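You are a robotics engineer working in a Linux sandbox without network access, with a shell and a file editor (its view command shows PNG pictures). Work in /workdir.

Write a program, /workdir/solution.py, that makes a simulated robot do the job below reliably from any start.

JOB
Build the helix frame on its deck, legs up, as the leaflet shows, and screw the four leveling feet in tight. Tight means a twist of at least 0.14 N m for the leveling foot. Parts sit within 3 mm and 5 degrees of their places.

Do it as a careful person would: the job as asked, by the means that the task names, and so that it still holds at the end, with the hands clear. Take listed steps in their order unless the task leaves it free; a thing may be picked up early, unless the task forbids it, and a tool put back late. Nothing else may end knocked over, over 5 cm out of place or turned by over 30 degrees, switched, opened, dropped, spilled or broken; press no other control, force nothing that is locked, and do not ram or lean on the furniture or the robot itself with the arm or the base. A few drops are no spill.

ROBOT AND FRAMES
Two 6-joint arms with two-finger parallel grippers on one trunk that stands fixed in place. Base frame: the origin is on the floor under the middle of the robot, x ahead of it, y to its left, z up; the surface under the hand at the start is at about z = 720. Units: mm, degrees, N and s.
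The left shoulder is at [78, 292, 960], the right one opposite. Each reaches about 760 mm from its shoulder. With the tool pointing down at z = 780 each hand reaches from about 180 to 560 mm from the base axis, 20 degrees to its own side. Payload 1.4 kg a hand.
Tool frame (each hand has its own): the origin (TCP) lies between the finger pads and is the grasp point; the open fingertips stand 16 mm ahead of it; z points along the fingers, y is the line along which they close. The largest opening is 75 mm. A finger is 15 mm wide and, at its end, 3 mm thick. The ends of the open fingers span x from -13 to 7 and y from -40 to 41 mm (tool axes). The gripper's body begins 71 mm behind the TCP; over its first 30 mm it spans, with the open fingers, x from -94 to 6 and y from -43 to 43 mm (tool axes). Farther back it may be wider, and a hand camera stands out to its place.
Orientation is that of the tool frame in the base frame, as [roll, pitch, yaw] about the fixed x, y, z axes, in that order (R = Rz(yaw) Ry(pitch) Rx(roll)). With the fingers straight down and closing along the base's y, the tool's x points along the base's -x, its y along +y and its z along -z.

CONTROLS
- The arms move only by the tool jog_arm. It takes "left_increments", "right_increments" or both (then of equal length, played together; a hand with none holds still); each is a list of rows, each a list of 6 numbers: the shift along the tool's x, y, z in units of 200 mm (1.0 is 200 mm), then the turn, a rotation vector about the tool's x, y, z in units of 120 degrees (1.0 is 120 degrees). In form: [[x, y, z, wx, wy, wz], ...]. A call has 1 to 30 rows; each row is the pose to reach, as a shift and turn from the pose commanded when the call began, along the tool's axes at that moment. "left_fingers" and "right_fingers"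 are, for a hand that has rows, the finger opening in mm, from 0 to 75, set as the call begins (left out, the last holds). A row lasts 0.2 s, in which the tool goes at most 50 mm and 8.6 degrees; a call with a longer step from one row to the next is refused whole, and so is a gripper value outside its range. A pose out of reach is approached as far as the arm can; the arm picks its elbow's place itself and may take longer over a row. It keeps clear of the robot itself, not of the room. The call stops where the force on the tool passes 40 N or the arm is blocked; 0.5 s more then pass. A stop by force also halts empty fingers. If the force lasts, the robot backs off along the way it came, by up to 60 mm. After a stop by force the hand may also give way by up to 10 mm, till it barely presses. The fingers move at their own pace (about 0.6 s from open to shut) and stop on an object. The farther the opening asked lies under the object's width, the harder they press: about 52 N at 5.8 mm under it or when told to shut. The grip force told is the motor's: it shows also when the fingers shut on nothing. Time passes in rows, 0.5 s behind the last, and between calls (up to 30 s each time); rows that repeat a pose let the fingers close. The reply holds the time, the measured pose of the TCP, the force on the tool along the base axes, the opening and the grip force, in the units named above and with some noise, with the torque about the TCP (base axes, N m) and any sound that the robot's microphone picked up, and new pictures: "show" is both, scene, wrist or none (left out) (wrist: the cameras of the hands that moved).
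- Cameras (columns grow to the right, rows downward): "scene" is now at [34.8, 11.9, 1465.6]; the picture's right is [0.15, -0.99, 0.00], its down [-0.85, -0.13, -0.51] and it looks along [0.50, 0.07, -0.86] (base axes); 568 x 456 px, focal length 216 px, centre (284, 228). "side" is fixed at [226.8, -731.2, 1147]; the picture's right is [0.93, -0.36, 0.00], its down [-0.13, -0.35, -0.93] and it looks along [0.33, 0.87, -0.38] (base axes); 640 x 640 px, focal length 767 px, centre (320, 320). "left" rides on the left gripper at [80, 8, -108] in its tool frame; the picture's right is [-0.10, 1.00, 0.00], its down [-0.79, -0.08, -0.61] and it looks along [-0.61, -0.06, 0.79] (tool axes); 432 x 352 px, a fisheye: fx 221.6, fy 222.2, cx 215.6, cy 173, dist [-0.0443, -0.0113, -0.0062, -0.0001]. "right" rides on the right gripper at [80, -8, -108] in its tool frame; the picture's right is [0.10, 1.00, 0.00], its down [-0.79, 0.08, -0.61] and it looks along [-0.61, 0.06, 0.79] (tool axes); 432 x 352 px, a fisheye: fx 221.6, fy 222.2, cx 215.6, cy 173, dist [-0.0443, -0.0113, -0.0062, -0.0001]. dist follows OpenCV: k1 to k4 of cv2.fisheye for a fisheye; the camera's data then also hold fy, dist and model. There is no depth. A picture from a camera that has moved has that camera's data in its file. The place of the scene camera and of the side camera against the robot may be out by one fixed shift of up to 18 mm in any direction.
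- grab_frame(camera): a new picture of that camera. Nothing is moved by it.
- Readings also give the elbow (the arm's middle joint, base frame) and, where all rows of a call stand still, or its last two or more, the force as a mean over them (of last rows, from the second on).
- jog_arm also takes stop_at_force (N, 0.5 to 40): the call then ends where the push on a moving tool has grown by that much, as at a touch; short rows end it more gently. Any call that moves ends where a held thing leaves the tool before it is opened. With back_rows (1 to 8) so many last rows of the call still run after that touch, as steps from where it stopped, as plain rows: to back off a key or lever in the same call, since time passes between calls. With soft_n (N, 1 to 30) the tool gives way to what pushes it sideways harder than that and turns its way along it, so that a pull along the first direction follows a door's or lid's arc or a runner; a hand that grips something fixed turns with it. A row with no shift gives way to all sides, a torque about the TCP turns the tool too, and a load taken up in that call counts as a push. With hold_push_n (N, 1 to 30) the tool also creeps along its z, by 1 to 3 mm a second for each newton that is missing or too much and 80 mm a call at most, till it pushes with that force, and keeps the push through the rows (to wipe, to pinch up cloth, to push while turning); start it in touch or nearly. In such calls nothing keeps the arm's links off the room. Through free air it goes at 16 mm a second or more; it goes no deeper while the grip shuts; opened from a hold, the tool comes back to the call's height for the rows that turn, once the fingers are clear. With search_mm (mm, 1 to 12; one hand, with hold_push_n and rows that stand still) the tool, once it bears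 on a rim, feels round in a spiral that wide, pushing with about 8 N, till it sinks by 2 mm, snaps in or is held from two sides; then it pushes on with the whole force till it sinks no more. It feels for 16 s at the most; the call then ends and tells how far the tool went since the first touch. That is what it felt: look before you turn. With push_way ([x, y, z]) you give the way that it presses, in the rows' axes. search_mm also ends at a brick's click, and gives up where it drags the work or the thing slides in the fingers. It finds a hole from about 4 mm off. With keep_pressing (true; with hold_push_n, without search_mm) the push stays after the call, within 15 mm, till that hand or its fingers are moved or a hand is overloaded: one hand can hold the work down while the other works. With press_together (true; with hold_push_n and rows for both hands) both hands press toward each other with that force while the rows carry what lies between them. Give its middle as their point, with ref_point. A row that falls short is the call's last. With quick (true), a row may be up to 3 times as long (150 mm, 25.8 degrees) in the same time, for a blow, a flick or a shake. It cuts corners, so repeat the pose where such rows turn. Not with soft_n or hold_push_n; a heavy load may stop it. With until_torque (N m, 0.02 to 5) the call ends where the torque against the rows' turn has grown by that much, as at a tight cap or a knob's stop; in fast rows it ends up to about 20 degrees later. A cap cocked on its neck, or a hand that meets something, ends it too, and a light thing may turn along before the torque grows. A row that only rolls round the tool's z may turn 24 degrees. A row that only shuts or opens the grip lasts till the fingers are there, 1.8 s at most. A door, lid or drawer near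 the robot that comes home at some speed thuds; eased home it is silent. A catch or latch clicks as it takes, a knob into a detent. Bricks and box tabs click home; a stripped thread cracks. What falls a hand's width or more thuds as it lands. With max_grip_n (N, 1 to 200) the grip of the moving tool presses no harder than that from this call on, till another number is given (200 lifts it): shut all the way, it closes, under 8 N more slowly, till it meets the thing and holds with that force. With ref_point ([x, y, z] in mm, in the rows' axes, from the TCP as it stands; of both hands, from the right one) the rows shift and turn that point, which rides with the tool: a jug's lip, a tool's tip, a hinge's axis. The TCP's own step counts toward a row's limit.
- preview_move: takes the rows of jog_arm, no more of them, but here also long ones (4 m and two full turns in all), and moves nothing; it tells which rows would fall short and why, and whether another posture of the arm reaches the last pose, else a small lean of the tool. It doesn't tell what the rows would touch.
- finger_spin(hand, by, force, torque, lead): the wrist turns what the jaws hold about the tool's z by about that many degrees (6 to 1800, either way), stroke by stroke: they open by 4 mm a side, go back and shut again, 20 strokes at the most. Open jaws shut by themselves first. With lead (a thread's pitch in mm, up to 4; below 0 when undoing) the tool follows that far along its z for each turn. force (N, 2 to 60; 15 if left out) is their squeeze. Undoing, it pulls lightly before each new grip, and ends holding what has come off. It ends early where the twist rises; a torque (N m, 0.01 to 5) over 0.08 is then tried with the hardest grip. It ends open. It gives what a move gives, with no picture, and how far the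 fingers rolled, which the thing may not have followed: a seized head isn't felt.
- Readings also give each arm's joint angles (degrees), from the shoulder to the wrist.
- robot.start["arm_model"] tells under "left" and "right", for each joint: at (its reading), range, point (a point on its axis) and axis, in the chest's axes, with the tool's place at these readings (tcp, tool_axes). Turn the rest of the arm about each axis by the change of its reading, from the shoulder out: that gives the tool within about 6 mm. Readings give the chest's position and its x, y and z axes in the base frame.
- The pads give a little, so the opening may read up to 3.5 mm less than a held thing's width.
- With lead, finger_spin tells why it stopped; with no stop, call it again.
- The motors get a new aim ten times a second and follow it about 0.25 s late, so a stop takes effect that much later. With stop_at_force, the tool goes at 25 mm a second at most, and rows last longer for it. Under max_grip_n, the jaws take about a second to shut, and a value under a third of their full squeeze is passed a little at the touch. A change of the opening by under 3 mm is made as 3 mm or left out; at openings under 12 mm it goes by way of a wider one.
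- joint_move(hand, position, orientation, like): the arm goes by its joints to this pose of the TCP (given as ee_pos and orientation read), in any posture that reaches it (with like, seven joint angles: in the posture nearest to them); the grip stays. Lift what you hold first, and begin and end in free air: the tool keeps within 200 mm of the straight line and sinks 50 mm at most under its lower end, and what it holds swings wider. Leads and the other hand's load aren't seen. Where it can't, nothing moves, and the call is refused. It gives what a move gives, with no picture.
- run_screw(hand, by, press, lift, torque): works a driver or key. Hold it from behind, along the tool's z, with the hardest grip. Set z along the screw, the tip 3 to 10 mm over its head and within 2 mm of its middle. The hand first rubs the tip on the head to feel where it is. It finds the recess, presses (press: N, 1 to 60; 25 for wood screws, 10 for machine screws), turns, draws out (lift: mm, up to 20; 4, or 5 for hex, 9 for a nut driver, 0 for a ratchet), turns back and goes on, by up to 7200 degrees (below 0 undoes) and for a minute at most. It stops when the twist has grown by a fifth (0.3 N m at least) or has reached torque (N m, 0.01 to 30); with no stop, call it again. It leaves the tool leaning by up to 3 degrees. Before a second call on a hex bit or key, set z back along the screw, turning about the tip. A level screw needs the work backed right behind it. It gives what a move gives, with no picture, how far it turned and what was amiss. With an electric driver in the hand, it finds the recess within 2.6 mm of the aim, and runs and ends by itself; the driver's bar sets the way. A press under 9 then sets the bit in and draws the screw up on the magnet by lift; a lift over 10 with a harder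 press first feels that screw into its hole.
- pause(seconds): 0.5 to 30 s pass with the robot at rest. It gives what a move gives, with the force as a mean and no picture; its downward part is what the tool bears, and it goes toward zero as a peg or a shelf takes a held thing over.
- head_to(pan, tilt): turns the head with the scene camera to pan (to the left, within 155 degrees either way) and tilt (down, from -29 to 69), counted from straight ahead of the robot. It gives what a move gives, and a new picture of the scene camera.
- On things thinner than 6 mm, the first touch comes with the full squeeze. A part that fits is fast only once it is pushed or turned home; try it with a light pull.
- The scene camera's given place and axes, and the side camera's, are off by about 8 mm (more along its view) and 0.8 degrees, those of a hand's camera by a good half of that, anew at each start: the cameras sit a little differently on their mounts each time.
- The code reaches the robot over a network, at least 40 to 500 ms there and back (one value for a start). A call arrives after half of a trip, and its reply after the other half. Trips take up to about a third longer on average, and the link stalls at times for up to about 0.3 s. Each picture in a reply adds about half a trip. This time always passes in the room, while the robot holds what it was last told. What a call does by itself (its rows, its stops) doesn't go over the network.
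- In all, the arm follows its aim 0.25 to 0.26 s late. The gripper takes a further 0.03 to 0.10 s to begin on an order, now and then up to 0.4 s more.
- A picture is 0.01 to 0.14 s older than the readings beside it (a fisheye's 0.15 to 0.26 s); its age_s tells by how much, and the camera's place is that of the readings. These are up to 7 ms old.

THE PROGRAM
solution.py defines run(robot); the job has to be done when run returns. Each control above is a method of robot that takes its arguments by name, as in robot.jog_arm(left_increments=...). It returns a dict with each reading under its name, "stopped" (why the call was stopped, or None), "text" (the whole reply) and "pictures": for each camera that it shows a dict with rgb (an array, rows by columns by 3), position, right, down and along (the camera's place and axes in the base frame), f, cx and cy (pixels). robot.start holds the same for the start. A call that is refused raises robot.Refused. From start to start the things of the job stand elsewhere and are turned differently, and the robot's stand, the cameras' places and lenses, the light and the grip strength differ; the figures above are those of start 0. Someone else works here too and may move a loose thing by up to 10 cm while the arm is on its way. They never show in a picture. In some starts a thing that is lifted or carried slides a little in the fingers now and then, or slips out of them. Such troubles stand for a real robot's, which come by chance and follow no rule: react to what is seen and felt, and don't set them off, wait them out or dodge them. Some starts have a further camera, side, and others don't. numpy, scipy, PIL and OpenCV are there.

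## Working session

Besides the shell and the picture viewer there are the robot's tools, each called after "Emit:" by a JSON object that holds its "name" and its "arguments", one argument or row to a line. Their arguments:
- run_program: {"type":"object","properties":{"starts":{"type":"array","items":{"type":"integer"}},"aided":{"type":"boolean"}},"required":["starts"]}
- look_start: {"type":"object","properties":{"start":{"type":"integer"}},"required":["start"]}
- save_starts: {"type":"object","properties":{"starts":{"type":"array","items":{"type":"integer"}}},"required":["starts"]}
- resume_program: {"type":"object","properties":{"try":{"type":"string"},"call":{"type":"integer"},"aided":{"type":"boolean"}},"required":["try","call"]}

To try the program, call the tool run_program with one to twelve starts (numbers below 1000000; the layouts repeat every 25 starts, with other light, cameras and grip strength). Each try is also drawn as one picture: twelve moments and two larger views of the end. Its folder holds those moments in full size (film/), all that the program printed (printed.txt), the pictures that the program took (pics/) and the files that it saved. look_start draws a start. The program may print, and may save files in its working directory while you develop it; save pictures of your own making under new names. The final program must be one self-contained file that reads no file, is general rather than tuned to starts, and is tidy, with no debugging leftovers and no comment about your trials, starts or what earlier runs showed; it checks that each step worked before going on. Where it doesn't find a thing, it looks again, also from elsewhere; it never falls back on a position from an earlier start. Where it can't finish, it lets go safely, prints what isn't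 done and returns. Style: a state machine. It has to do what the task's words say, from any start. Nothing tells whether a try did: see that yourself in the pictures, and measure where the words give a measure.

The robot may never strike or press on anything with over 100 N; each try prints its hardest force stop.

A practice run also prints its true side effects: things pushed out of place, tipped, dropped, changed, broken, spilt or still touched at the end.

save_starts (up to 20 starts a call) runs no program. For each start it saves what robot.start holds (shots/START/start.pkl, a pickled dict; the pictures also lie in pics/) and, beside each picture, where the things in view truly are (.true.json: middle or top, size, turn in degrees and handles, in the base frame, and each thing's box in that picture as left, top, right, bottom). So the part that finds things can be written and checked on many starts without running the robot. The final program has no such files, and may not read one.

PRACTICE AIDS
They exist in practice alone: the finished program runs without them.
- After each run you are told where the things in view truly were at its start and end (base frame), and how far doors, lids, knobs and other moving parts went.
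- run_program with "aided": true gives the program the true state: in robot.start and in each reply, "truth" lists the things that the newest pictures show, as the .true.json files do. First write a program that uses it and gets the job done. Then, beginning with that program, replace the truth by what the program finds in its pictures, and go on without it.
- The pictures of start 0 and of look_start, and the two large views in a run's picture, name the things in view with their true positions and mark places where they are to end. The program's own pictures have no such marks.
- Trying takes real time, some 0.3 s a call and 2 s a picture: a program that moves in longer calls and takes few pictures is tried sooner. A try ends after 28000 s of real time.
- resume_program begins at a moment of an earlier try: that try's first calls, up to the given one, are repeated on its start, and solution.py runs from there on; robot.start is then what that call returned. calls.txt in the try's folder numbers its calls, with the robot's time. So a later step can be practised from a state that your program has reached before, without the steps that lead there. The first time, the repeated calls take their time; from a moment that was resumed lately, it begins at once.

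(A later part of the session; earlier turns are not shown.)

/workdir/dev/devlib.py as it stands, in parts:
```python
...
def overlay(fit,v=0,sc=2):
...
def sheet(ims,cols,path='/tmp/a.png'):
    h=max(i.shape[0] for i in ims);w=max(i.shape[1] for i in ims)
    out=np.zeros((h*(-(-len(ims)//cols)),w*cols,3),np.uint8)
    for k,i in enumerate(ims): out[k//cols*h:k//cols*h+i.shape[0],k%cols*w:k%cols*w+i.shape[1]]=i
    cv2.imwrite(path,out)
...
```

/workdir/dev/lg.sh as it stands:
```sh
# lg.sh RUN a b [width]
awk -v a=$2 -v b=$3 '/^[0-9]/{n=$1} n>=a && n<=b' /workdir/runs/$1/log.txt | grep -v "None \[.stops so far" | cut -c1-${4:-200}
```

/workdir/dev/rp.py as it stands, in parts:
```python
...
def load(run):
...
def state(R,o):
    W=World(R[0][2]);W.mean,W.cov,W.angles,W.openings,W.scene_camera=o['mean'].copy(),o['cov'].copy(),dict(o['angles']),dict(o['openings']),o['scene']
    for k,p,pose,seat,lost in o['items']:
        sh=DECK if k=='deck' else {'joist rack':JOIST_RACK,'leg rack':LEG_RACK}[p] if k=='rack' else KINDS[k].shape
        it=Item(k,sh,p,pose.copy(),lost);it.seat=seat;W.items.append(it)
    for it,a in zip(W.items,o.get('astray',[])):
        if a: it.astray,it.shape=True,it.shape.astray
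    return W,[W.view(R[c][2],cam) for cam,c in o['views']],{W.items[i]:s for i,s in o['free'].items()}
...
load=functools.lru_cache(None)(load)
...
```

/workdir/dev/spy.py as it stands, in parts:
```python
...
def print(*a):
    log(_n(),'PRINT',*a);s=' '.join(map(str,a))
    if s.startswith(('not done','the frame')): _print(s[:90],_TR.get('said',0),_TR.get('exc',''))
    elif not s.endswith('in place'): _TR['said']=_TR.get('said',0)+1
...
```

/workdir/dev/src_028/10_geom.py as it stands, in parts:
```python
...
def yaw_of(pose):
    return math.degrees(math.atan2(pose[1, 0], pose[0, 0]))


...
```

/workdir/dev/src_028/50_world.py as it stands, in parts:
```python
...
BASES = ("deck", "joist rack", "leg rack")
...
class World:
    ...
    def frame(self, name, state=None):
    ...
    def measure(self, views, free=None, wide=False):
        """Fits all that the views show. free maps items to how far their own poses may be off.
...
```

View /workdir/runs/028_start250/film.png

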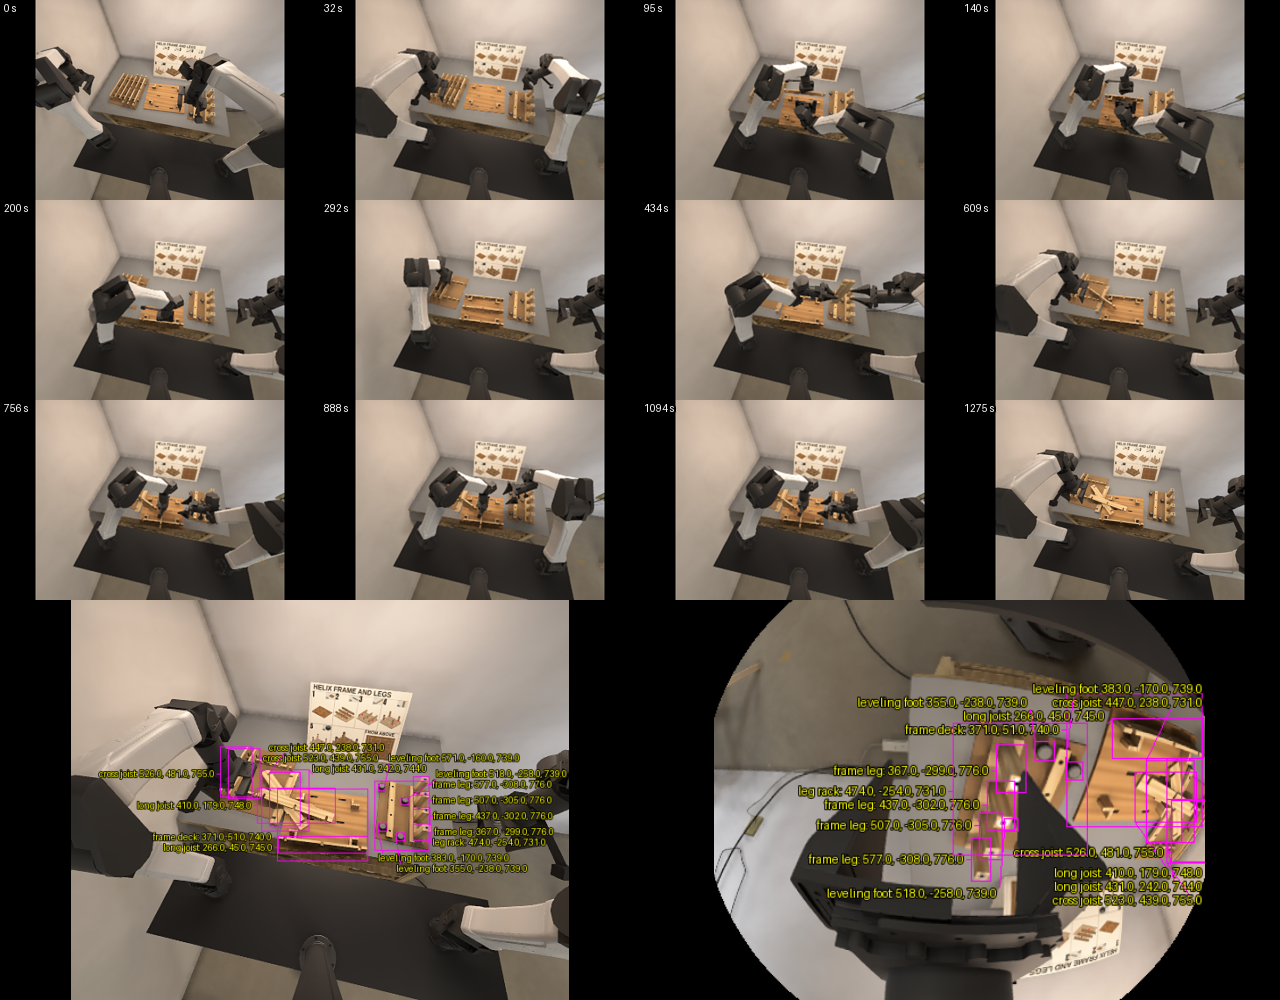

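```bash
cd /workdir/dev; sh lg.sh 028_start250 105 200 210 | grep -v "stops so far" | grep -v "look . *W ok.*inn \[[^]]*\]$" | head -110
```

```text
105 DROP injected cross joist [0.0 0.0 1.0 457.1 252.8 879.7] 5 13
107 PRINT the cross joist has slipped out of the fingers
107 == recover t=308 cpu=28 tries=1.5 
108 == survey t=311 cpu=28 tries=1.5 
  locate deck 0.83
  locate joist rack 0.54
  locate leg rack 0.81
111 look s   ok 0.78/709 inn [-0.6 0.2 0.2 -0.0 -0.0 -0.0]
115 == draw_deck t=328 cpu=33 tries=1.5 
  pull 270.0 [374.9 49.8] -86.6 [0.0 0.0 0.0]
115 == choose t=328 cpu=33 tries=1.5 
115 == search t=328 cpu=33 tries=1.75 
    fit_wood 1.42 298 [-15.3 3.4 -6.1 0.3 -4.8 0.2] [0.1 -1.0 -0.0 1.0 0.1 0.1 -0.1 -0.0 1.0 375.3 49.3 768.9]
    fit_wood 1.41 286 [-12.3 3.5 -5.9 0.2 -4.3 0.2] [0.1 -1.0 0.0 -1.0 -0.1 -0.1 0.1 0.0 -1.0 378.3 49.3 729.1]
    fit_wood 0.26 72 [1.6 0.7 -2.5 -3.8 0.7 5.1] [1.0 0.1 -0.0 -0.1 1.0 -0.1 0.0 0.1 1.0 368.7 185.3 766.5]
    fit_wood 0.31 84 [-2.0 -11.9 -7.4 -17.3 -1.8 -0.7] [1.0 0.0 0.0 0.0 -1.0 0.3 0.0 -0.3 -1.0 365.0 172.8 721.6]
    fit_wood 0.61 163 [-9.4 3.7 -12.1 -0.7 9.7 0.7] [-0.1 1.0 0.0 -0.1 -0.0 1.0 1.0 0.1 0.1 351.3 102.6 725.2]
    fit_wood 0.49 160 [-11.1 4.0 -4.0 -1.2 12.1 0.5] [-0.1 1.0 0.0 0.1 0.0 -1.0 -1.0 -0.1 -0.1 311.3 101.0 722.0]
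    fit_wood 0.47 162 [-10.7 -2.6 -7.2 -0.1 5.1 0.4] [-0.1 1.0 0.0 -0.0 -0.0 1.0 1.0 0.1 0.0 351.2 96.6 725.1]
    fit_wood 0.33 165 [-11.3 4.1 -3.0 -0.7 6.6 0.3] [-0.1 1.0 0.0 -0.0 -0.0 -1.0 -1.0 -0.1 0.0 310.9 101.0 724.9]
    fit_wood 1.40 336 [0.3 -6.2 0.1 -0.4 3.8 -0.1] [0.1 -1.0 0.0 1.0 0.1 0.0 -0.0 0.0 1.0 373.3 79.4 769.0]
    fit_wood 1.40 301 [0.4 -7.1 0.1 -0.1 0.8 -0.0] [0.1 -1.0 0.0 1.0 0.1 0.1 -0.1 -0.0 1.0 374.5 60.3 769.0]
    fit_wood 1.39 285 [-0.5 6.9 0.1 -0.1 0.6 -0.0] [0.1 -1.0 0.0 1.0 0.1 0.1 -0.1 -0.0 1.0 375.9 38.0 769.0]
    fit_wood 1.41 253 [-0.5 6.7 0.1 -0.0 0.7 0.0] [0.1 -1.0 -0.0 1.0 0.1 0.1 -0.1 -0.0 1.0 377.0 19.6 769.0]
    fit_wood 1.21 696 [-0.3 0.0 0.9 -0.1 -0.5 -0.1] [0.1 -1.0 0.0 1.0 0.1 0.0 -0.0 0.0 1.0 373.1 79.4 769.9]
    fit_wood 1.23 615 [0.6 0.2 0.7 0.1 -1.0 -0.0] [0.1 -1.0 0.0 -1.0 -0.1 -0.0 0.0 -0.0 -1.0 374.6 79.5 729.7]
    fit_wood 0.58 304 [15.3 -8.8 5.6 -0.6 19.2 0.2] [-0.1 1.0 -0.0 -0.8 -0.0 0.5 0.5 0.0 0.8 377.3 84.3 760.5]
    fit_wood 0.58 313 [1.9 7.8 11.3 -0.3 16.6 0.3] [-0.1 1.0 -0.0 0.9 0.1 -0.5 -0.5 -0.0 -0.9 355.0 99.9 727.2]
    fit_wood 0.51 307 [-12.0 5.9 -10.3 2.0 9.4 1.5] [-0.1 1.0 0.0 -0.0 -0.0 1.0 1.0 0.1 0.0 350.8 103.5 725.3]
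    fit_wood 0.39 273 [3.1 4.6 3.3 1.0 16.3 1.1] [-0.1 1.0 -0.0 -0.1 -0.0 -1.0 -1.0 -0.1 0.1 326.7 100.6 731.0]
    fit_wood 0.85 558 [0.1 -1.8 0.0 0.0 0.1 0.0] [0.1 -1.0 0.0 1.0 0.1 0.0 -0.0 0.0 1.0 371.1 113.9 769.7]
    fit_wood 1.12 656 [0.7 -13.2 0.1 -0.1 0.0 -0.1] [0.1 -1.0 0.0 1.0 0.1 0.0 -0.0 0.0 1.0 372.8 84.4 769.9]
    fit_wood 1.25 736 [0.8 -10.8 -0.2 0.5 0.3 0.3] [0.1 -1.0 -0.0 1.0 0.1 0.0 -0.0 -0.0 1.0 374.9 50.4 769.8]
    fit_wood 1.31 604 [-0.1 6.8 -0.6 0.4 0.3 0.2] [0.1 -1.0 -0.0 1.0 0.1 0.0 -0.0 -0.0 1.0 375.0 49.9 769.6]
126   moved cross joist [137.4 -43.0 -109.9 -1.4 -1.6 -4.0] T est-true [-76.0 -187.6 14.8] z735 tilt 56/1
126   examine cross joist True [373.3 79.4 769.0]
126 == choose t=369 cpu=51 tries=1.75 
126 == take t=369 cpu=51 tries=2.0 cross joist left seat 0 stop 0 passed False score 12.6 grasp 100 w9.0 [0.0 0.0 -1.0 -40.0 0.0 -10.0] axis [-0.0 -0.0 1.0]
127 look l   ok 0.65/632 inn [-0.3 -0.5 0.0 0.2 0.3 0.3] | cross joist 0.97/59 d[0.7 0.2 -0.0 -0.1 0.0 -0.1] T est-true [-75.6 -188.2 14.8] z735 tilt 56/1
128 look l   ok 0.84/521 inn [0.7 -0.8 -0.2 0.2 0.3 -0.1] | cross joist 0.83/34 d[0.1 -0.0 0.0 -0.0 0.0 0.0] T est-true [-75.3 -188.4 14.8] z735 tilt 56/1
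129   clasp True 8.2 err [0.1 -0.7 0.5 -0.1 -0.2 -0.3]
130 == choose t=392 cpu=51 tries=2.0 
130 == carry_on t=392 cpu=51 tries=2.25 cross joist left seat 0 stop 0 passed False score 17.0
130 == bring t=392 cpu=51 tries=2.25 
133 look l +  ok 0.64/487 inn [-0.1 0.1 0.5 0.2 -0.0 -0.1] | cross joist 0.39/95 d[0.0 0.0 0.0 0.0 0.0 0.0] T est-true [-81.8 -56.1 88.8] z735 tilt 56/1 vs [23]
135 PRINT the cross joist lies otherwise in the fingers than thought
135 == choose t=400 cpu=57 tries=3.25 
135 == carry_on t=400 cpu=57 tries=3.5 cross joist left seat 0 stop 3 passed True score -7.8
135 == hand_over t=400 cpu=57 tries=3.5 
135   meeting ('[-0.0 -1.0 0.1 353.7 -121.0 1019.0]', np.int64(163), np.float64(9.0), '[0.2 0.8 -0.6]')
140 look r +  ok 0.82/300 inn [1.2 2.0 0.4 -0.0 0.1 -0.0] | cross joist 0.44/17 d[-0.0 -0.0 0.1 -0.0 0.1 0.1] T est-true [-107.2 -365.2 319.2] z735 tilt 56/84 vs [12]
142 look r +  ok 0.83/275 inn [0.2 0.7 0.0 -0.0 0.1 0.2] | cross joist 0.35/15 d[0.0 0.0 0.0 0.0 0.0 0.0] T est-true [-107.2 -365.3 319.4] z735 tilt 56/84 vs [12]
143 PRINT the other hand doesn't see the cross joist where it should be
143 == choose t=434 cpu=61 tries=4.5 
143 == carry_on t=434 cpu=61 tries=4.75 cross joist left seat 0 stop 3 passed True score -19.8
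143 == hand_over t=434 cpu=61 tries=4.75 
143   meeting ('[0.2 -1.0 0.1 338.0 1.8 1044.3]', np.int64(175), np.float64(9.0), '[0.3 0.9 -0.3]')
148 look r +  ok 0.71/472 inn [0.6 0.4 0.2 0.1 -0.2 0.0] | cross joist 0.22/10 d[0.0 0.0 0.0 0.0 0.0 0.0] T est-true [-146.5 -251.7 323.4] z735 tilt 56/84 vs [14]
149 PRINT the other hand doesn't see the cross joist where it should be
149 == choose t=453 cpu=64 tries=5.75 
149 == carry_on t=453 cpu=64 tries=6.0 cross joist left seat 0 stop 3 passed True score -31.8
149 == hand_over t=453 cpu=64 tries=6.0 
149   meeting ('[0.1 -1.0 0.0 361.6 -27.0 974.9]', np.int64(163), np.float64(9.0), '[0.2 0.9 -0.4]')
154 look r +  ok 0.78/404 inn [0.3 1.7 1.7 -0.1 -0.2 -0.1] | cross joist 0.30/16 d[0.0 0.0 0.0 0.0 0.0 0.0] T est-true [-111.2 -277.9 270.2] z735 tilt 56/89 vs [13]
155 PRINT the other hand doesn't see the cross joist where it should be
155 == choose t=470 cpu=67 tries=7.0 
155 == carry_on t=470 cpu=67 tries=7.25 cross joist left seat 0 stop None passed False score -44.0
155 == lay_down t=470 cpu=67 tries=7.25 
158 look l   ok 0.74/475 inn [-1.9 0.5 0.7 0.1 -0.1 0.1]
162 == choose t=494 cpu=67 tries=7.25 
162 == study t=494 cpu=67 tries=7.5 
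164 look l  W UNSOUND 0.51/305 inn [0.0 0.0 0.0 0.0 0.0 0.0]
166 look l  W UNSOUND 0.54/475 inn [0.0 0.0 0.0 0.0 0.0 0.0]
168 look l  W UNSOUND 0.51/310 inn [0.0 0.0 0.0 0.0 0.0 0.0]
    fit_wood 0.46 202 [-6.8 -0.5 -1.6 -0.0 -5.8 -0.7] [0.5 0.8 -0.2 0.8 -0.5 0.1 -0.0 -0.2 -1.0 434.7 243.9 757.0]
    fit_wood 0.48 216 [-7.2 4.1 -3.1 1.0 -6.1 -0.1] [0.5 0.8 -0.2 -0.9 0.5 -0.1 0.0 0.2 1.0 438.7 257.2 794.2]
    fit_wood 0.31 60 [1.7 6.9 1.7 -2.7 -5.2 -3.5] [1.0 0.0 0.2 -0.2 0.8 0.6 -0.1 -0.6 0.8 356.0 188.3 762.7]
    fit_wood 0.33 67 [-0.4 5.2 0.4 2.3 -4.6 -0.0] [1.0 0.1 0.2 0.2 -0.7 -0.7 0.1 0.7 -0.7 354.5 213.6 731.9]
    fit_wood 0.33 60 [-3.1 10.0 6.3 -9.7 -3.2 -1.7] [1.0 0.1 0.1 -0.1 0.7 0.7 -0.1 -0.7 0.7 330.1 185.9 759.1]
    fit_wood 0.33 69 [2.6 7.5 2.2 -4.9 -4.1 0.6] [1.0 0.1 0.2 0.2 -0.6 -0.8 0.0 0.8 -0.6 335.6 216.9 732.9]
    fit_wood 0.70 309 [6.3 -8.1 -13.4 3.3 0.8 1.2] [0.5 0.9 -0.1 -0.9 0.5 -0.1 0.0 0.1 1.0 426.1 218.6 787.3]
    fit_wood 0.67 314 [11.4 1.6 -14.0 3.3 0.6 1.3] [0.5 0.9 -0.1 -0.9 0.5 -0.1 0.0 0.1 1.0 440.6 243.6 783.5]
    fit_wood 0.70 335 [9.4 -0.1 -12.3 3.6 0.5 1.5] [0.5 0.9 -0.1 -0.9 0.5 -0.1 0.0 0.1 1.0 457.5 272.4 778.7]
    fit_wood 0.69 334 [0.1 -15.0 -9.2 3.6 0.5 1.5] [0.5 0.9 -0.1 -0.9 0.5 -0.1 0.0 0.1 1.0 457.7 272.6 778.6]
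168   examine cross joist False [441.5 244.3 758.5]
168 PRINT the cross joist is not where it was
168 == choose t=507 cpu=74 tries=8.5 
168 == search t=507 cpu=74 tries=8.75 
172 look l  W UNSOUND 0.49/351 inn [0.0 0.0 0.0 0.0 0.0 0.0]
174 look l  W UNSOUND 0.54/572 inn [0.0 0.0 0.0 0.0 0.0 0.0]
    fit_wood 0.43 61 [6.4 -3.0 -3.3 -3.8 13.2 -2.4] [0.0 -1.0 0.1 1.0 0.0 -0.2 0.2 0.1 1.0 385.1 47.5 766.5]
    fit_wood 0.45 64 [-1.4 -7.2 -1.0 -2.3 0.1 -3.6] [-0.0 -1.0 0.0 -1.0 0.0 -0.0 0.0 -0.0 -1.0 378.1 43.5 728.8]
    fit_wood 0.23 78 [5.2 -5.6 2.7 2.1 4.4 -1.4] [1.0 0.0 -0.1 -0.0 1.0 0.0 0.1 -0.0 1.0 371.3 179.2 771.7]
    fit_wood 0.25 106 [0.6 -3.9 5.2 2.6 0.8 2.4] [1.0 0.1 -0.0 0.1 -1.0 -0.0 -0.0 0.0 -1.0 366.6 180.9 734.2]
    fit_wood 0.09 26 [-9.0 1.3 -0.0 -4.6 1.3 -3.1] [1.0 0.2 0.0 -0.1 0.4 0.9 0.1 -0.9 0.5 380.1 48.5 744.9]
    fit_wood 0.14 33 [-6.0 -2.4 -4.6 -8.0 -1.0 -1.4] [1.0 0.2 0.1 0.2 -0.5 -0.9 -0.1 0.8 -0.5 376.8 81.1 724.8]
    fit_wood 0.33 143 [-8.5 1.9 4.1 -8.4 -4.7 -0.5] [1.0 0.1 0.1 -0.2 0.3 0.9 0.0 -0.9 0.3 372.8 175.5 744.1]
    fit_wood 0.35 165 [-5.6 1.7 1.6 7.2 -2.1 0.9] [1.0 0.1 0.1 0.1 -0.0 -1.0 -0.0 1.0 -0.0 374.2 214.7 734.7]
    fit_wood 0.28 129 [4.7 2.8 2.9 -16.5 -4.6 1.2] [1.0 0.1 0.2 0.2 -0.3 -0.9 -0.1 0.9 -0.3 342.7 215.6 733.6]
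    fit_wood 0.36 147 [2.9 -0.1 0.3 -4.4 -0.3 -0.4] [1.0 0.1 0.1 0.1 -0.1 -1.0 -0.0 1.0 -0.1 359.0 213.6 733.1]
    fit_wood 0.29 157 [1.4 -1.1 -3.0 -13.2 -2.3 -2.1] [1.0 0.0 0.1 0.1 -0.3 -1.0 -0.0 1.0 -0.3 393.6 214.5 733.7]
    fit_wood 0.27 145 [3.6 -1.8 -3.1 -17.5 -1.6 -3.8] [1.0 0.0 0.1 0.1 -0.3 -0.9 0.0 0.9 -0.3 413.9 214.8 735.6]
175 == choose t=528 cpu=83 tries=8.75 
175 == search t=528 cpu=83 tries=9.0 
177 look l  W UNSOUND 0.51/395 inn [0.0 0.0 0.0 0.0 0.0 0.0]
180 look l  W UNSOUND 0.51/189 inn [0.0 0.0 0.0 0.0 0.0 0.0]
    fit_wood 0.42 83 [3.0 0.5 -3.3 -3.3 12.2 -2.2] [0.0 -1.0 0.0 1.0 0.0 -0.2 0.2 0.0 1.0 384.2 50.9 766.5]
    fit_wood 0.41 88 [-5.9 1.3 -1.4 -3.3 12.5 -1.5] [0.0 -1.0 0.0 -1.0 -0.0 0.2 -0.2 -0.1 -1.0 376.0 51.9 728.4]
    fit_wood 0.31 110 [8.3 -1.9 6.6 -7.3 -1.2 3.1] [1.0 0.1 0.0 -0.1 1.0 -0.1 -0.0 0.1 1.0 374.3 182.7 775.6]
    fit_wood 0.31 102 [6.4 -3.0 3.1 -7.5 1.1 0.2] [1.0 0.1 -0.0 0.1 -1.0 0.1 -0.0 -0.1 -1.0 372.4 181.6 732.1]
```

```bash
cd /workdir/dev; sh lg.sh 028_start266 110 262 230 | grep -v "stops so far" | grep -v misfit | head -70; sh lg.sh 028_start266 120 147 150 | grep misfit | head
```

```text
110 look l +  ok 0.85/805 inn [0.2 0.3 -1.4 -0.2 -0.3 -0.0] | cross joist 0.79/189 d[0.0 -0.2 0.0 0.0 0.0 -0.1] T est-true [-1.7 -0.1 0.0] z749 tilt 0/0 vs [194]
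110 == choose t=309 cpu=33 tries=0.5 
110 PRINT cross joist 1 is in place
110 == choose t=309 cpu=33 tries=0 
110 == take t=309 cpu=33 tries=0.25 cross joist left seat 1 stop 1 passed False score 15.5 grasp 193 w9.0 [0.0 0.0 -1.0 30.0 0.0 -10.0] axis [0.0 0.0 1.0]
112 look l   ok 0.93/472 inn [0.3 -0.4 0.6 -0.3 0.4 0.1] | cross joist 1.00/90 d[0.4 -0.1 0.0 -0.0 -0.0 0.0] T est-true [0.8 -0.9 0.0] z755 tilt 0/0
113 look l   ok 0.77/253 inn [-0.5 -0.2 0.8 -0.1 0.4 0.0] | cross joist 0.49/34 d[-0.0 -0.1 0.0 -0.0 0.0 0.0] T est-true [0.9 -0.9 0.0] z755 tilt 0/0
115   clasp True 8.3 err [-0.5 1.5 -0.4 0.0 -0.1 0.2]
116 == choose t=332 cpu=34 tries=0.25 
116 == carry_on t=332 cpu=34 tries=0.5 cross joist left seat 1 stop 1 passed False score 21.0
116 == bring t=332 cpu=34 tries=0.5 
118 look r  W ok 0.70/493 inn [-0.9 -1.2 0.2 -0.3 0.1 -0.0]
119 look l + W ok 0.91/941 inn [0.5 0.6 0.3 -0.2 -0.3 0.0] | cross joist 0.43/114 d[7.0 0.0 -14.2 -0.0 -0.4 -0.0] T est-true [7.4 0.0 0.7] z809 tilt 1/1 vs [32]
119 PRINT the cross joist lies otherwise in the fingers than thought
119 == choose t=340 cpu=38 tries=1.5 
119 == carry_on t=340 cpu=38 tries=1.75 cross joist left seat 1 stop 1 passed False score 19.0
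119 == bring t=340 cpu=38 tries=1.75 
122 look r  W ok 0.80/584 inn [-0.9 -0.6 0.2 -0.3 0.0 -0.0]
123 look l +  ok 0.92/938 inn [0.5 -0.7 -1.6 -0.1 -0.2 0.1] | cross joist 0.53/84 d[0.1 -0.0 0.1 0.0 0.2 0.0] T est-true [7.0 0.0 0.0] z808 tilt 0/0 vs [36]
123 == seat t=353 cpu=42 tries=1.75 
125 look l +  ok 0.91/921 inn [-0.4 1.0 -0.1 0.0 -0.1 -0.1] | cross joist 0.44/117 d[-0.2 0.0 0.0 0.0 0.0 0.0] T est-true [6.7 -0.4 0.0] z798 tilt 0/0
131 look l +  ok 0.91/850 inn [-0.1 -0.3 -0.5 -0.2 -0.2 0.0] | cross joist 0.77/187 d[0.4 -0.0 0.2 0.0 0.6 0.0] T est-true [7.4 -0.3 0.0] z773 tilt 0/0
137 look l +  ok 0.91/835 inn [0.0 -0.3 -0.8 -0.2 -0.0 0.0] | cross joist 0.71/166 d[0.3 -0.0 0.3 0.0 0.5 0.0] T est-true [7.6 0.1 0.5] z770 tilt 1/0
143 look l +  ok 0.91/840 inn [-1.0 0.9 0.1 -0.1 0.0 -0.1] | cross joist 0.73/171 d[0.3 0.0 -0.2 0.0 -0.0 -0.0] T est-true [7.8 0.3 0.5] z772 tilt 0/0
146 look l +  ok 0.91/832 inn [0.3 0.0 0.5 0.1 -0.0 0.1] | cross joist 0.70/162 d[0.2 -0.0 0.2 0.0 0.1 0.0] T est-true [7.8 0.0 -0.0] z769 tilt 1/1
147 PRINT the cross joist didn't go home
147 == choose t=430 cpu=44 tries=2.75 
147 == carry_on t=430 cpu=44 tries=3.0 cross joist left seat 1 stop 1 passed False score 7.0
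147 == bring t=430 cpu=44 tries=3.0 
150 look r  W ok 0.81/552 inn [-0.9 -0.7 0.5 -0.2 0.1 -0.0]
151 look l +  ok 0.92/952 inn [0.1 -0.3 -0.4 -0.2 -0.2 0.2] | cross joist 0.54/85 d[-0.5 0.0 0.0 0.0 0.1 -0.0] T est-true [7.3 0.3 0.9] z822 tilt 1/1 vs [28]
151 == seat t=439 cpu=48 tries=3.0 
153 look l +  ok 0.91/903 inn [0.4 -0.1 -0.7 -0.1 -0.2 0.1] | cross joist 0.58/154 d[-0.2 0.0 -0.0 0.0 0.1 -0.0] T est-true [7.0 -0.8 -0.1] z798 tilt 0/1
160 look l +  ok 0.91/844 inn [-0.0 1.1 -0.4 -0.1 -0.2 -0.1] | cross joist 0.75/187 d[-0.3 -0.0 -0.0 0.1 0.1 0.0] T est-true [6.5 -0.6 0.6] z775 tilt 0/0
166 look l +  ok 0.91/837 inn [0.1 -0.8 -0.3 -0.2 -0.1 0.2] | cross joist 0.71/173 d[0.2 -0.0 0.1 0.0 0.1 -0.0] T est-true [6.5 0.4 -0.3] z774 tilt 0/0
172 look l +  ok 0.92/850 inn [0.2 -0.4 -0.6 -0.1 -0.1 0.0] | cross joist 0.70/173 d[-0.0 -0.0 0.0 0.0 0.2 0.0] T est-true [6.3 0.9 0.1] z773 tilt 0/0
175 look l +  ok 0.92/839 inn [-0.0 0.1 0.5 0.0 0.0 0.0] | cross joist 0.69/162 d[-0.1 -0.0 0.1 0.0 0.0 -0.0] T est-true [6.4 0.8 -0.1] z769 tilt 1/0
176 PRINT the cross joist didn't go home
176 == choose t=521 cpu=50 tries=4.0 
176 == carry_on t=521 cpu=50 tries=4.25 cross joist left seat 1 stop 1 passed False score -5.0
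176 == bring t=521 cpu=50 tries=4.25 
179 look r  W ok 0.79/579 inn [-1.3 -0.6 0.1 -0.1 -0.1 0.0]
180 look l +  ok 0.93/951 inn [-1.0 1.5 -0.4 -0.1 -0.1 -0.2] | cross joist 0.61/97 d[0.6 -0.0 0.0 -0.0 0.1 -0.0] T est-true [6.7 0.9 0.7] z816 tilt 1/0 vs [96]
180 == seat t=531 cpu=52 tries=4.25 
182 look l +  ok 0.92/897 inn [0.8 -1.5 -0.5 -0.1 -0.1 0.2] | cross joist 0.61/95 d[0.3 -0.0 -0.3 -0.0 0.1 -0.0] T est-true [7.8 0.0 0.2] z798 tilt 0/0
188 look l +  ok 0.92/839 inn [0.0 1.3 0.8 0.2 -0.5 -0.0] | cross joist 0.70/89 d[0.2 -0.0 -0.4 -0.0 0.4 0.0] T est-true [7.2 0.7 0.5] z773 tilt 1/1
194 look l +  ok 0.92/828 inn [0.0 -0.3 -0.7 -0.2 0.0 -0.0] | cross joist 0.75/94 d[-0.4 0.0 0.8 0.0 0.5 -0.0] T est-true [7.3 0.1 -0.2] z773 tilt 1/0
200 look l +  ok 0.92/828 inn [-0.6 0.7 -0.3 -0.0 -0.1 -0.1] | cross joist 0.74/98 d[0.0 -0.0 0.3 0.0 0.4 0.0] T est-true [6.8 0.2 0.2] z776 tilt 1/0
203 look l +  ok 0.91/803 inn [0.5 -0.6 0.1 0.0 0.0 0.1] | cross joist 0.81/93 d[-0.0 -0.0 0.2 -0.0 0.2 0.0] T est-true [7.2 0.5 -0.2] z769 tilt 1/1
204 PRINT the cross joist didn't go home
204 == choose t=605 cpu=54 tries=5.25 
204 == carry_on t=605 cpu=54 tries=5.5 cross joist left seat 1 stop 1 passed False score -17.0
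204 == bring t=605 cpu=54 tries=5.5 
207 look r  W ok 0.77/568 inn [-1.0 -0.7 -0.3 -0.1 -0.0 0.1]
208 look l +  ok 0.92/906 inn [0.5 -0.8 -0.6 -0.0 -0.2 0.2] | cross joist 0.58/92 d[0.2 0.1 0.4 -0.0 0.0 -0.0] T est-true [7.4 1.3 0.1] z815 tilt 0/0 vs [32]
208 == seat t=617 cpu=58 tries=5.5 
210 look l +  ok 0.92/875 inn [-0.8 0.5 -0.3 -0.1 -0.0 -0.1] | cross joist 0.62/97 d[-0.1 -0.0 -0.4 -0.0 0.0 0.0] T est-true [6.8 0.7 -0.3] z798 tilt 0/0
216 look l +  ok 0.92/829 inn [-0.3 0.2 -0.2 0.0 -0.1 0.0] | cross joist 0.73/95 d[0.1 0.0 0.5 0.0 0.7 0.0] T est-true [7.0 0.7 -0.3] z776 tilt 1/1
222 look l +  ok 0.92/815 inn [-0.4 0.0 -0.2 -0.1 -0.0 -0.1] | cross joist 0.67/85 d[-0.0 -0.0 0.2 -0.0 0.8 -0.0] T est-true [7.5 0.2 0.3] z773 tilt 1/1
228 look l +  ok 0.92/814 inn [-0.5 0.2 -0.5 -0.1 -0.0 -0.1] | cross joist 0.74/92 d[0.2 -0.0 0.2 -0.0 0.8 0.0] T est-true [7.7 0.2 -0.1] z772 tilt 1/1
231 look l +  ok 0.90/792 inn [-0.3 0.4 0.8 0.0 0.0 -0.0] | cross joist 0.79/97 d[0.2 -0.0 0.2 0.0 0.2 -0.0] T est-true [7.3 -0.0 -0.3] z769 tilt 1/1
232 PRINT the cross joist didn't go home
232 == choose t=695 cpu=60 tries=6.5 
232 == carry_on t=695 cpu=60 tries=6.75 cross joist left seat 1 stop 1 passed False score -29.0
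232 == bring t=695 cpu=60 tries=6.75 
235 look r  W ok 0.80/598 inn [-0.5 -1.0 0.1 -0.1 -0.1 0.1]
236 look l + W ok 0.91/887 inn [1.0 -1.0 -0.3 -0.1 -0.2 0.2] | cross joist 0.82/127 d[-7.6 0.1 0.2 -0.0 0.1 -0.1] T est-true [-0.1 0.8 0.6] z819 tilt 1/0 vs [97]
236 PRINT the cross joist lies otherwise in the fingers than thought
236 == choose t=708 cpu=62 tries=7.75 
236 == carry_on t=708 cpu=62 tries=8.0 cross joist left seat 1 stop 1 passed False score -27.0
125   misfit [-0.3 1.4 49.3 -0.7 1.4 48.8] F [1.2 -0.5 -1.1]
126   misfit [1.3 1.3 32.9 -0.0 1.3 33.2] F [-3.8 3.0 -0.4]
127   misfit [0.2 -0.6 25.8 -0.1 -0.6 26.3] F [-3.4 3.1 0.5]
128   misfit [-0.3 0.8 19.3 -0.7 0.8 19.5] F [-1.9 0.9 1.5]
129   misfit [-1.3 -1.8 17.8 -2.3 -1.8 20.2] F [1.5 -0.2 2.7]
132   misfit [-0.4 -0.7 18.6 -1.2 -0.7 19.5] F [-3.1 0.9 0.3]
134   misfit [0.5 0.3 18.8 0.2 0.3 19.7] F [-1.2 0.7 1.3]
135   misfit [-0.6 -0.9 18.2 -1.3 -0.9 20.0] F [-4.5 3.5 -0.1]
138   misfit [0.1 0.1 19.2 -0.6 0.1 20.4] F [-4.2 3.3 -1.0]
140   misfit [0.4 1.5 18.9 -0.4 1.5 19.8] F [-0.1 0.7 0.5]
```

```bash
cd /workdir/dev; cat > /tmp/q.py <<'EOF'
from rp import *
R,O=load('028_start250')
for o in O:
    if 100<=o['n']<=120:
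        W,V,F=state(R,o);print(o['n'],o['views'],[(W.frame(b)[:2,3].round(),round(yaw_of(W.frame(b)))) for b in BASES])
EOF
PYTHONPATH=. python3 /tmp/q.py; sh lg.sh 028_start250 108 122 150 | grep -v "stops so far" | grep -v fit_wood; cat src/55_survey.py; sed -n '/def place/,/def tool/p' src/50_world.py | head -20; grep -h "locate" /workdir/runs/028_*/log.txt | awk '{k=$2; if($2!="deck")k=$2 $3; a[k]=a[k] " " $NF} END{for(k in a) print k, a[k]}'
```

```text
108 == survey t=311 cpu=28 tries=1.5 
  locate deck 0.83
  locate joist rack 0.54
  locate leg rack 0.81
111 look s   ok 0.78/709 inn [-0.6 0.2 0.2 -0.0 -0.0 -0.0]
112 look l  W ok 0.82/796 inn [0.4 0.0 1.1 0.0 0.2 0.2]
113 look l  W ok 0.71/568 inn [0.7 -0.7 -0.5 0.1 0.2 0.1]
115 look r  W ok 0.82/835 inn [-0.8 -0.3 -0.7 -0.2 -0.2 -0.1]
115 == draw_deck t=328 cpu=33 tries=1.5 
  pull 270.0 [374.9 49.8] -86.6 [0.0 0.0 0.0]
115 == choose t=328 cpu=33 tries=1.5 
115 == search t=328 cpu=33 tries=1.75 
117 look l  W ok 0.79/901 inn [0.6 -0.2 0.4 -0.0 0.3 0.2]
118 look l  W ok 0.82/774 inn [1.0 0.4 2.0 0.1 0.2 0.0]
119 look l  W ok 0.72/610 inn [0.0 0.4 1.1 0.2 -0.2 -0.1]
121 look r  W ok 0.77/794 inn [0.3 -0.3 -0.8 -0.1 -0.2 -0.2]
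# ---------------------------------------------------------------- finding things in the scene picture

CELL = 4.0
GRID = np.stack(np.meshgrid(np.arange(120, 900, CELL), np.arange(-720, 720, CELL), indexing="ij"), -1)
OUTLINES = {"deck": (330, 270), "joist rack": (340, 250), "leg rack": (280, 200)}


def top_view(view, z):
    """The picture as from straight above the level z, with grey things made grey."""
    pixels = view.pixels(np.dstack([GRID, np.full(GRID.shape[:2], z)]))
    image = view.sample(pixels) + 1.0
    middle = image[(abs(GRID[..., 0] - 620) < 270) & (abs(GRID[..., 1]) < 420)]
    middle = middle[middle.sum(1) > 0.6 * np.median(middle.sum(1))]
    warmth = middle[:, 0] / middle[:, 2]
    return image / np.median(middle[warmth < np.percentile(warmth, 45)], axis=0), view.clear(pixels)


def woodiness(image):
    return np.clip(((image[..., 0] - image[..., 2]) / image.sum(2) - 0.05) / 0.07, 0, 1).astype(np.float32)


def rectangles(wood, size, count):
    """The poses at which a rectangle of this size best covers wood and little of what is round it."""
    offsets = np.stack(np.meshgrid(*[np.arange(-58, 59) * CELL] * 2, indexing="ij"), -1)
    yaws, scores = np.arange(-90, 90, 5), []
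    for yaw in yaws:
        outside = (abs(offsets @ rot((0, 0, yaw))[:2, :2]) - np.array(size) / 2).max(2)
        inner, ring = outside < 0, (outside >= 0) & (outside < 14)
        kernel = (inner / inner.sum() - 0.7 * ring / ring.sum()).astype(np.float32)
        scores.append(cv2.filter2D(wood, -1, kernel, borderType=cv2.BORDER_CONSTANT))
    scores, found = np.array(scores), []
    for _ in range(count):
        k, i, j = np.unravel_index(scores.argmax(), scores.shape)
        found.append(planar(*GRID[i, j], TABLE, yaws[k]))
        scores[np.ix_(abs(wrap(yaws - yaws[k], 180)) < 25, abs(GRID[:, 0, 0] - GRID[i, j, 0]) < 35,
                      abs(GRID[0, :, 1] - GRID[i, j, 1]) < 35)] = -1
    return found


def locate(view, base, items):
    """The pose of the deck or a rack that carries these items, and how well it fits."""
    image, _ = top_view(view, TABLE + 12)
    eye, best = inv(view.pose), (0.0, None)
    for guess in rectangles(woodiness(image), OUTLINES[base], 9):
        for start in (guess, guess @ turn(z=180))[:1 if base == "deck" else 2]:
            def place(x):
                return start @ planar(x[0], x[1], x[2], x[3])

            def layout(x):
                return [[(item.shape, eye @ place(x) @ item.pose, 1.0) for item in items]]

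            fit = Fit([view], layout, [14, 14, 4, 3]).search(reach=14, seeds=2, draws=600)
            share, amount = fit.support()
            inner = [t.good.mean() for _, t in fit.traces if len(t.good) > 20]
            score = min(share, np.mean(inner or [0])) * min(1.0, amount / 60)
            if score > best[0]:
                best = score, place(fit.x)
    return best[1], best[0]


def table_edge(view, deck):
    """How far ahead of the robot the table begins, in front of the deck."""
    image, clear = top_view(view, TABLE)
    corners = carry(deck, [(x, y, 0) for x in (-165, 165) for y in (-135, 135)])
    near = int((corners[:, 0].min() - 14 - GRID[0, 0, 0]) / CELL)
    columns = abs(GRID[0, :, 1] - deck[1, 3]) < 110
    strip = np.median(image[near::-1, columns], axis=1)
    level = np.median(strip[:3], axis=0)
    other = (abs(np.log(strip / level)).max(1) > 0.3) | ~clear[near::-1, columns].any(1)
    return GRID[near, 0, 0] - CELL * (other.argmax() if other.any() else near) + CELL / 2
    def place(self, base, pose, sigma=(10, 10, 2)):
        at = self.slots[base]
        self.mean[at] = pose[0, 3], pose[1, 3], yaw_of(pose)
        self.cov[at] = self.cov[:, at] = 0
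        self.loosen(base, sigma)

    def loosen(self, base, sigma):
        self.cov[self.slots[base], self.slots[base]] += np.diag(np.square(sigma, dtype=float))

    def _bent(self, hand, angles, state):
        sag = (SAG + state[self.slots[hand, "sag"]]) * self.chains[hand].weight(angles)
        return state[self.slots[hand, "zero"]] + sag

    def _offset(self, hand, state):
        return state[self.slots[hand, "play"]] + np.r_[state[self.slots[hand, "base"]], 0, 0, 0]

    def tool(self, hand, angles=None, state=None):
legrack  0.72 0.81 0.60 0.77 0.98 0.71 0.78 0.99 0.78 0.76 0.76 0.79 1.00 0.76 1.00 0.80 0.97 1.00 0.77 0.79 0.99 1.00 1.00 0.73 0.79 0.97 0.74 0.74 0.97 0.65 0.81 1.00 0.74 0.77 0.73 0.78 1.00
deck  1.00 0.83 0.98 0.82 0.78 1.00 0.82 0.79 1.00 1.00 1.00 0.81 0.76 1.00 0.79 1.00 0.86 0.79 1.00 0.94 0.89 0.81 0.81 1.00 0.84 0.83 1.00 0.81 0.75 0.99 0.72 0.83 1.00 0.89 1.00 0.94 0.88
joistrack  0.92 0.54 0.96 0.93 0.94 1.00 0.98 0.95 0.49 1.00 0.99 1.00 1.00 0.99 0.96 0.99 0.96 0.96 0.99 0.95 0.94 0.96 0.94 0.94 0.99 1.00 0.98 0.97 0.96 0.93 0.97 0.97 0.96 1.00 0.95 0.83 0.81Traceback (most recent call last):
  File "/tmp/q.py", line 1, in <module>
    from rp import *
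  File "/workdir/dev/rp.py", line 3, in <module>
    from devlib import *
  File "/workdir/dev/devlib.py", line 5, in <module>
    exec(compile(open(_f).read(),_f,'exec'))
    ~~~~^^^^^^^^^^^^^^^^^^^^^^^^^^^^^^^^^^^^
  File "/workdir/dev/src/10_geom.py", line 7, in <module>
    import cv2
ModuleNotFoundError: No module named 'cv2'
```

```bash
cd /workdir/dev; cp /tmp/q.py q.py; python3 q.py; cat > q2.py <<'EOF'
from rp import *
ims=[]
for run,n in (('028_start250',111),('028_start255',5),('028_start255',22)):
    R,O=load(run)
    for o in O:
        if o['views'][0][0]=='scene' and abs(o['n']-n)<6:
            W,V,F=state(R,o);print(run,o['n'],[(W.frame(b)[:2,3].round(),round(yaw_of(W.frame(b)))) for b in BASES]);im=overlay(W.measure(V),0,2);ims.append(im[150:600,200:900])
sheet(ims,2)
EOF
python3 q2.py; sh lg.sh 028_start255 0 30 150 | grep -v "stops so far" | head -60
```

```text
100 [('left', 100)] [(array([375.,  50.]), -87), (array([523., 374.]), -5), (array([ 476., -256.]), -3)]
111 [('scene', 111)] [(array([374.,  50.]), -87), (array([371.,  46.]), -87), (array([ 477., -257.]), -3)]
112 [('left', 112)] [(array([375.,  50.]), -87), (array([371.,  45.]), -87), (array([ 476., -256.]), -3)]
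113 [('left', 113)] [(array([375.,  50.]), -87), (array([370.,  45.]), -87), (array([ 476., -256.]), -3)]
115 [('right', 115)] [(array([375.,  50.]), -87), (array([370.,  45.]), -87), (array([ 476., -256.]), -3)]
117 [('left', 117)] [(array([375.,  50.]), -87), (array([370.,  45.]), -87), (array([ 476., -256.]), -3)]
118 [('left', 118)] [(array([375.,  50.]), -87), (array([370.,  45.]), -87), (array([ 476., -256.]), -3)]
119 [('left', 119)] [(array([375.,  50.]), -87), (array([370.,  45.]), -87), (array([ 476., -256.]), -3)]
028_start250 111 [(array([374.,  50.]), -87), (array([371.,  46.]), -87), (array([ 477., -257.]), -3)]
028_start255 5 [(array([530.,  82.]), 90), (array([524.,  82.]), 87), (array([ 474., -273.]), 7)]
028_start255 10 [(array([530.,  80.]), 90), (array([519., 394.]), -2), (array([ 474., -274.]), 7)]
028_start255 24 [(array([477.,  63.]), 90), (array([520., 394.]), -2), (array([ 476., -274.]), 7)]
  mount left True [1.5 2.1 2.0 0.0 0.0 0.0]
  mount right True [0.8 -1.1 5.1 0.0 0.0 0.0]
4 == survey t=5 cpu=1 tries=0 
  locate deck 1.00
  locate joist rack 0.49
  locate leg rack 0.78
5 look s   ok 0.64/723 inn [4.7 -3.0 -7.6 0.2 0.3 -0.1]
7 look l  W UNSOUND 0.42/508 inn [0.0 0.0 0.0 0.0 0.0 0.0]
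7 PRINT the left hand doesn't see the deck where the head does
7 == turn_head t=16 cpu=9 tries=1 
8 == survey t=18 cpu=9 tries=1 
  locate deck 1.00
  locate joist rack 1.00
  locate leg rack 0.76
10 look s   ok 0.91/859 inn [0.5 -0.4 0.4 0.0 0.0 -0.0]
11 look l  W ok 1.00/1319 inn [7.1 10.8 7.5 0.9 -0.4 -2.3]
12 look l  W ok 0.99/1275 inn [-1.6 0.2 -0.8 -0.1 0.4 -0.1]
14 look r  W ok 0.94/725 inn [-5.2 8.8 6.0 -0.1 0.1 2.2]
14 == take_stock t=38 cpu=17 tries=1 
15 look r  W ok 0.87/947 inn [0.9 1.7 0.7 -0.0 -0.3 0.1]
16 look r  W ok 0.86/687 inn [0.5 -1.0 1.7 -0.3 -0.3 0.1]
17 look r  W ok 0.90/852 inn [-0.3 0.8 -0.3 -0.3 -0.2 0.1]
18 look r  W ok 0.81/837 inn [-1.0 -0.3 -1.6 -0.1 -0.5 0.0]
19 look r  W ok 0.87/653 inn [-1.1 0.5 -0.8 -0.2 0.1 0.0]
    find_feet 5 [467.5 -213.4 732.9] 190 1.18[449.5 -271.0 744.8] 1.12[576.0 -269.5 733.0] 0.95[439.7 -200.2 741.5] 0.91[549.4 -156.5 738.8] 0.48[585.
19   moved foot [-19.1 -56.9 9.8 1.0 0.7 -0.0] T est-true [1.5 0.1 -0.2] z739 tilt 0/1
19   moved foot [107.4 -55.3 -2.0 95.2 -150.9 0.0] T est-true [1.3 0.8 0.0] z739 tilt 180/178
19   moved foot [-28.9 13.9 6.5 -47.6 -7.5 -0.0] T est-true [1.4 -0.6 0.5] z737 tilt 48/48
19   moved foot [80.8 57.7 3.8 0.5 -0.3 0.0] T est-true [1.4 -0.3 -0.2] z733 tilt 0/1
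19 == draw_deck t=54 cpu=23 tries=1 
  pull 302.0 [532.4 79.9] 89.9 [-125.4 0.0 0.0]
22 look l  W UNSOUND 0.50/323 inn [0.0 0.0 0.0 0.0 0.0 0.0]
22 PRINT the deck is not where it was
22 == survey t=66 cpu=24 tries=2 
  locate deck 1.00
  locate joist rack 0.99
  locate leg rack 0.76
24 look s   ok 0.92/901 inn [0.0 -0.3 0.4 0.0 0.0 -0.0]
25 look l  W ok 0.99/1149 inn [0.1 -0.2 0.3 0.0 -0.2 0.0]
26 look l  W ok 0.99/1334 inn [-0.3 0.5 -0.0 -0.1 0.1 -0.0]
28 look r  W ok 0.95/713 inn [0.3 0.7 0.1 -0.1 0.4 -0.0]
28 == take_stock t=85 cpu=31 tries=2 
28 == draw_deck t=85 cpu=31 tries=2 
  pull 302.0 [476.9 63.2] 90.4 [-69.9 0.0 0.0]
30 look l  W ok 0.97/594 inn [1.2 -0.1 -0.0 0.2 0.0 0.0]
```

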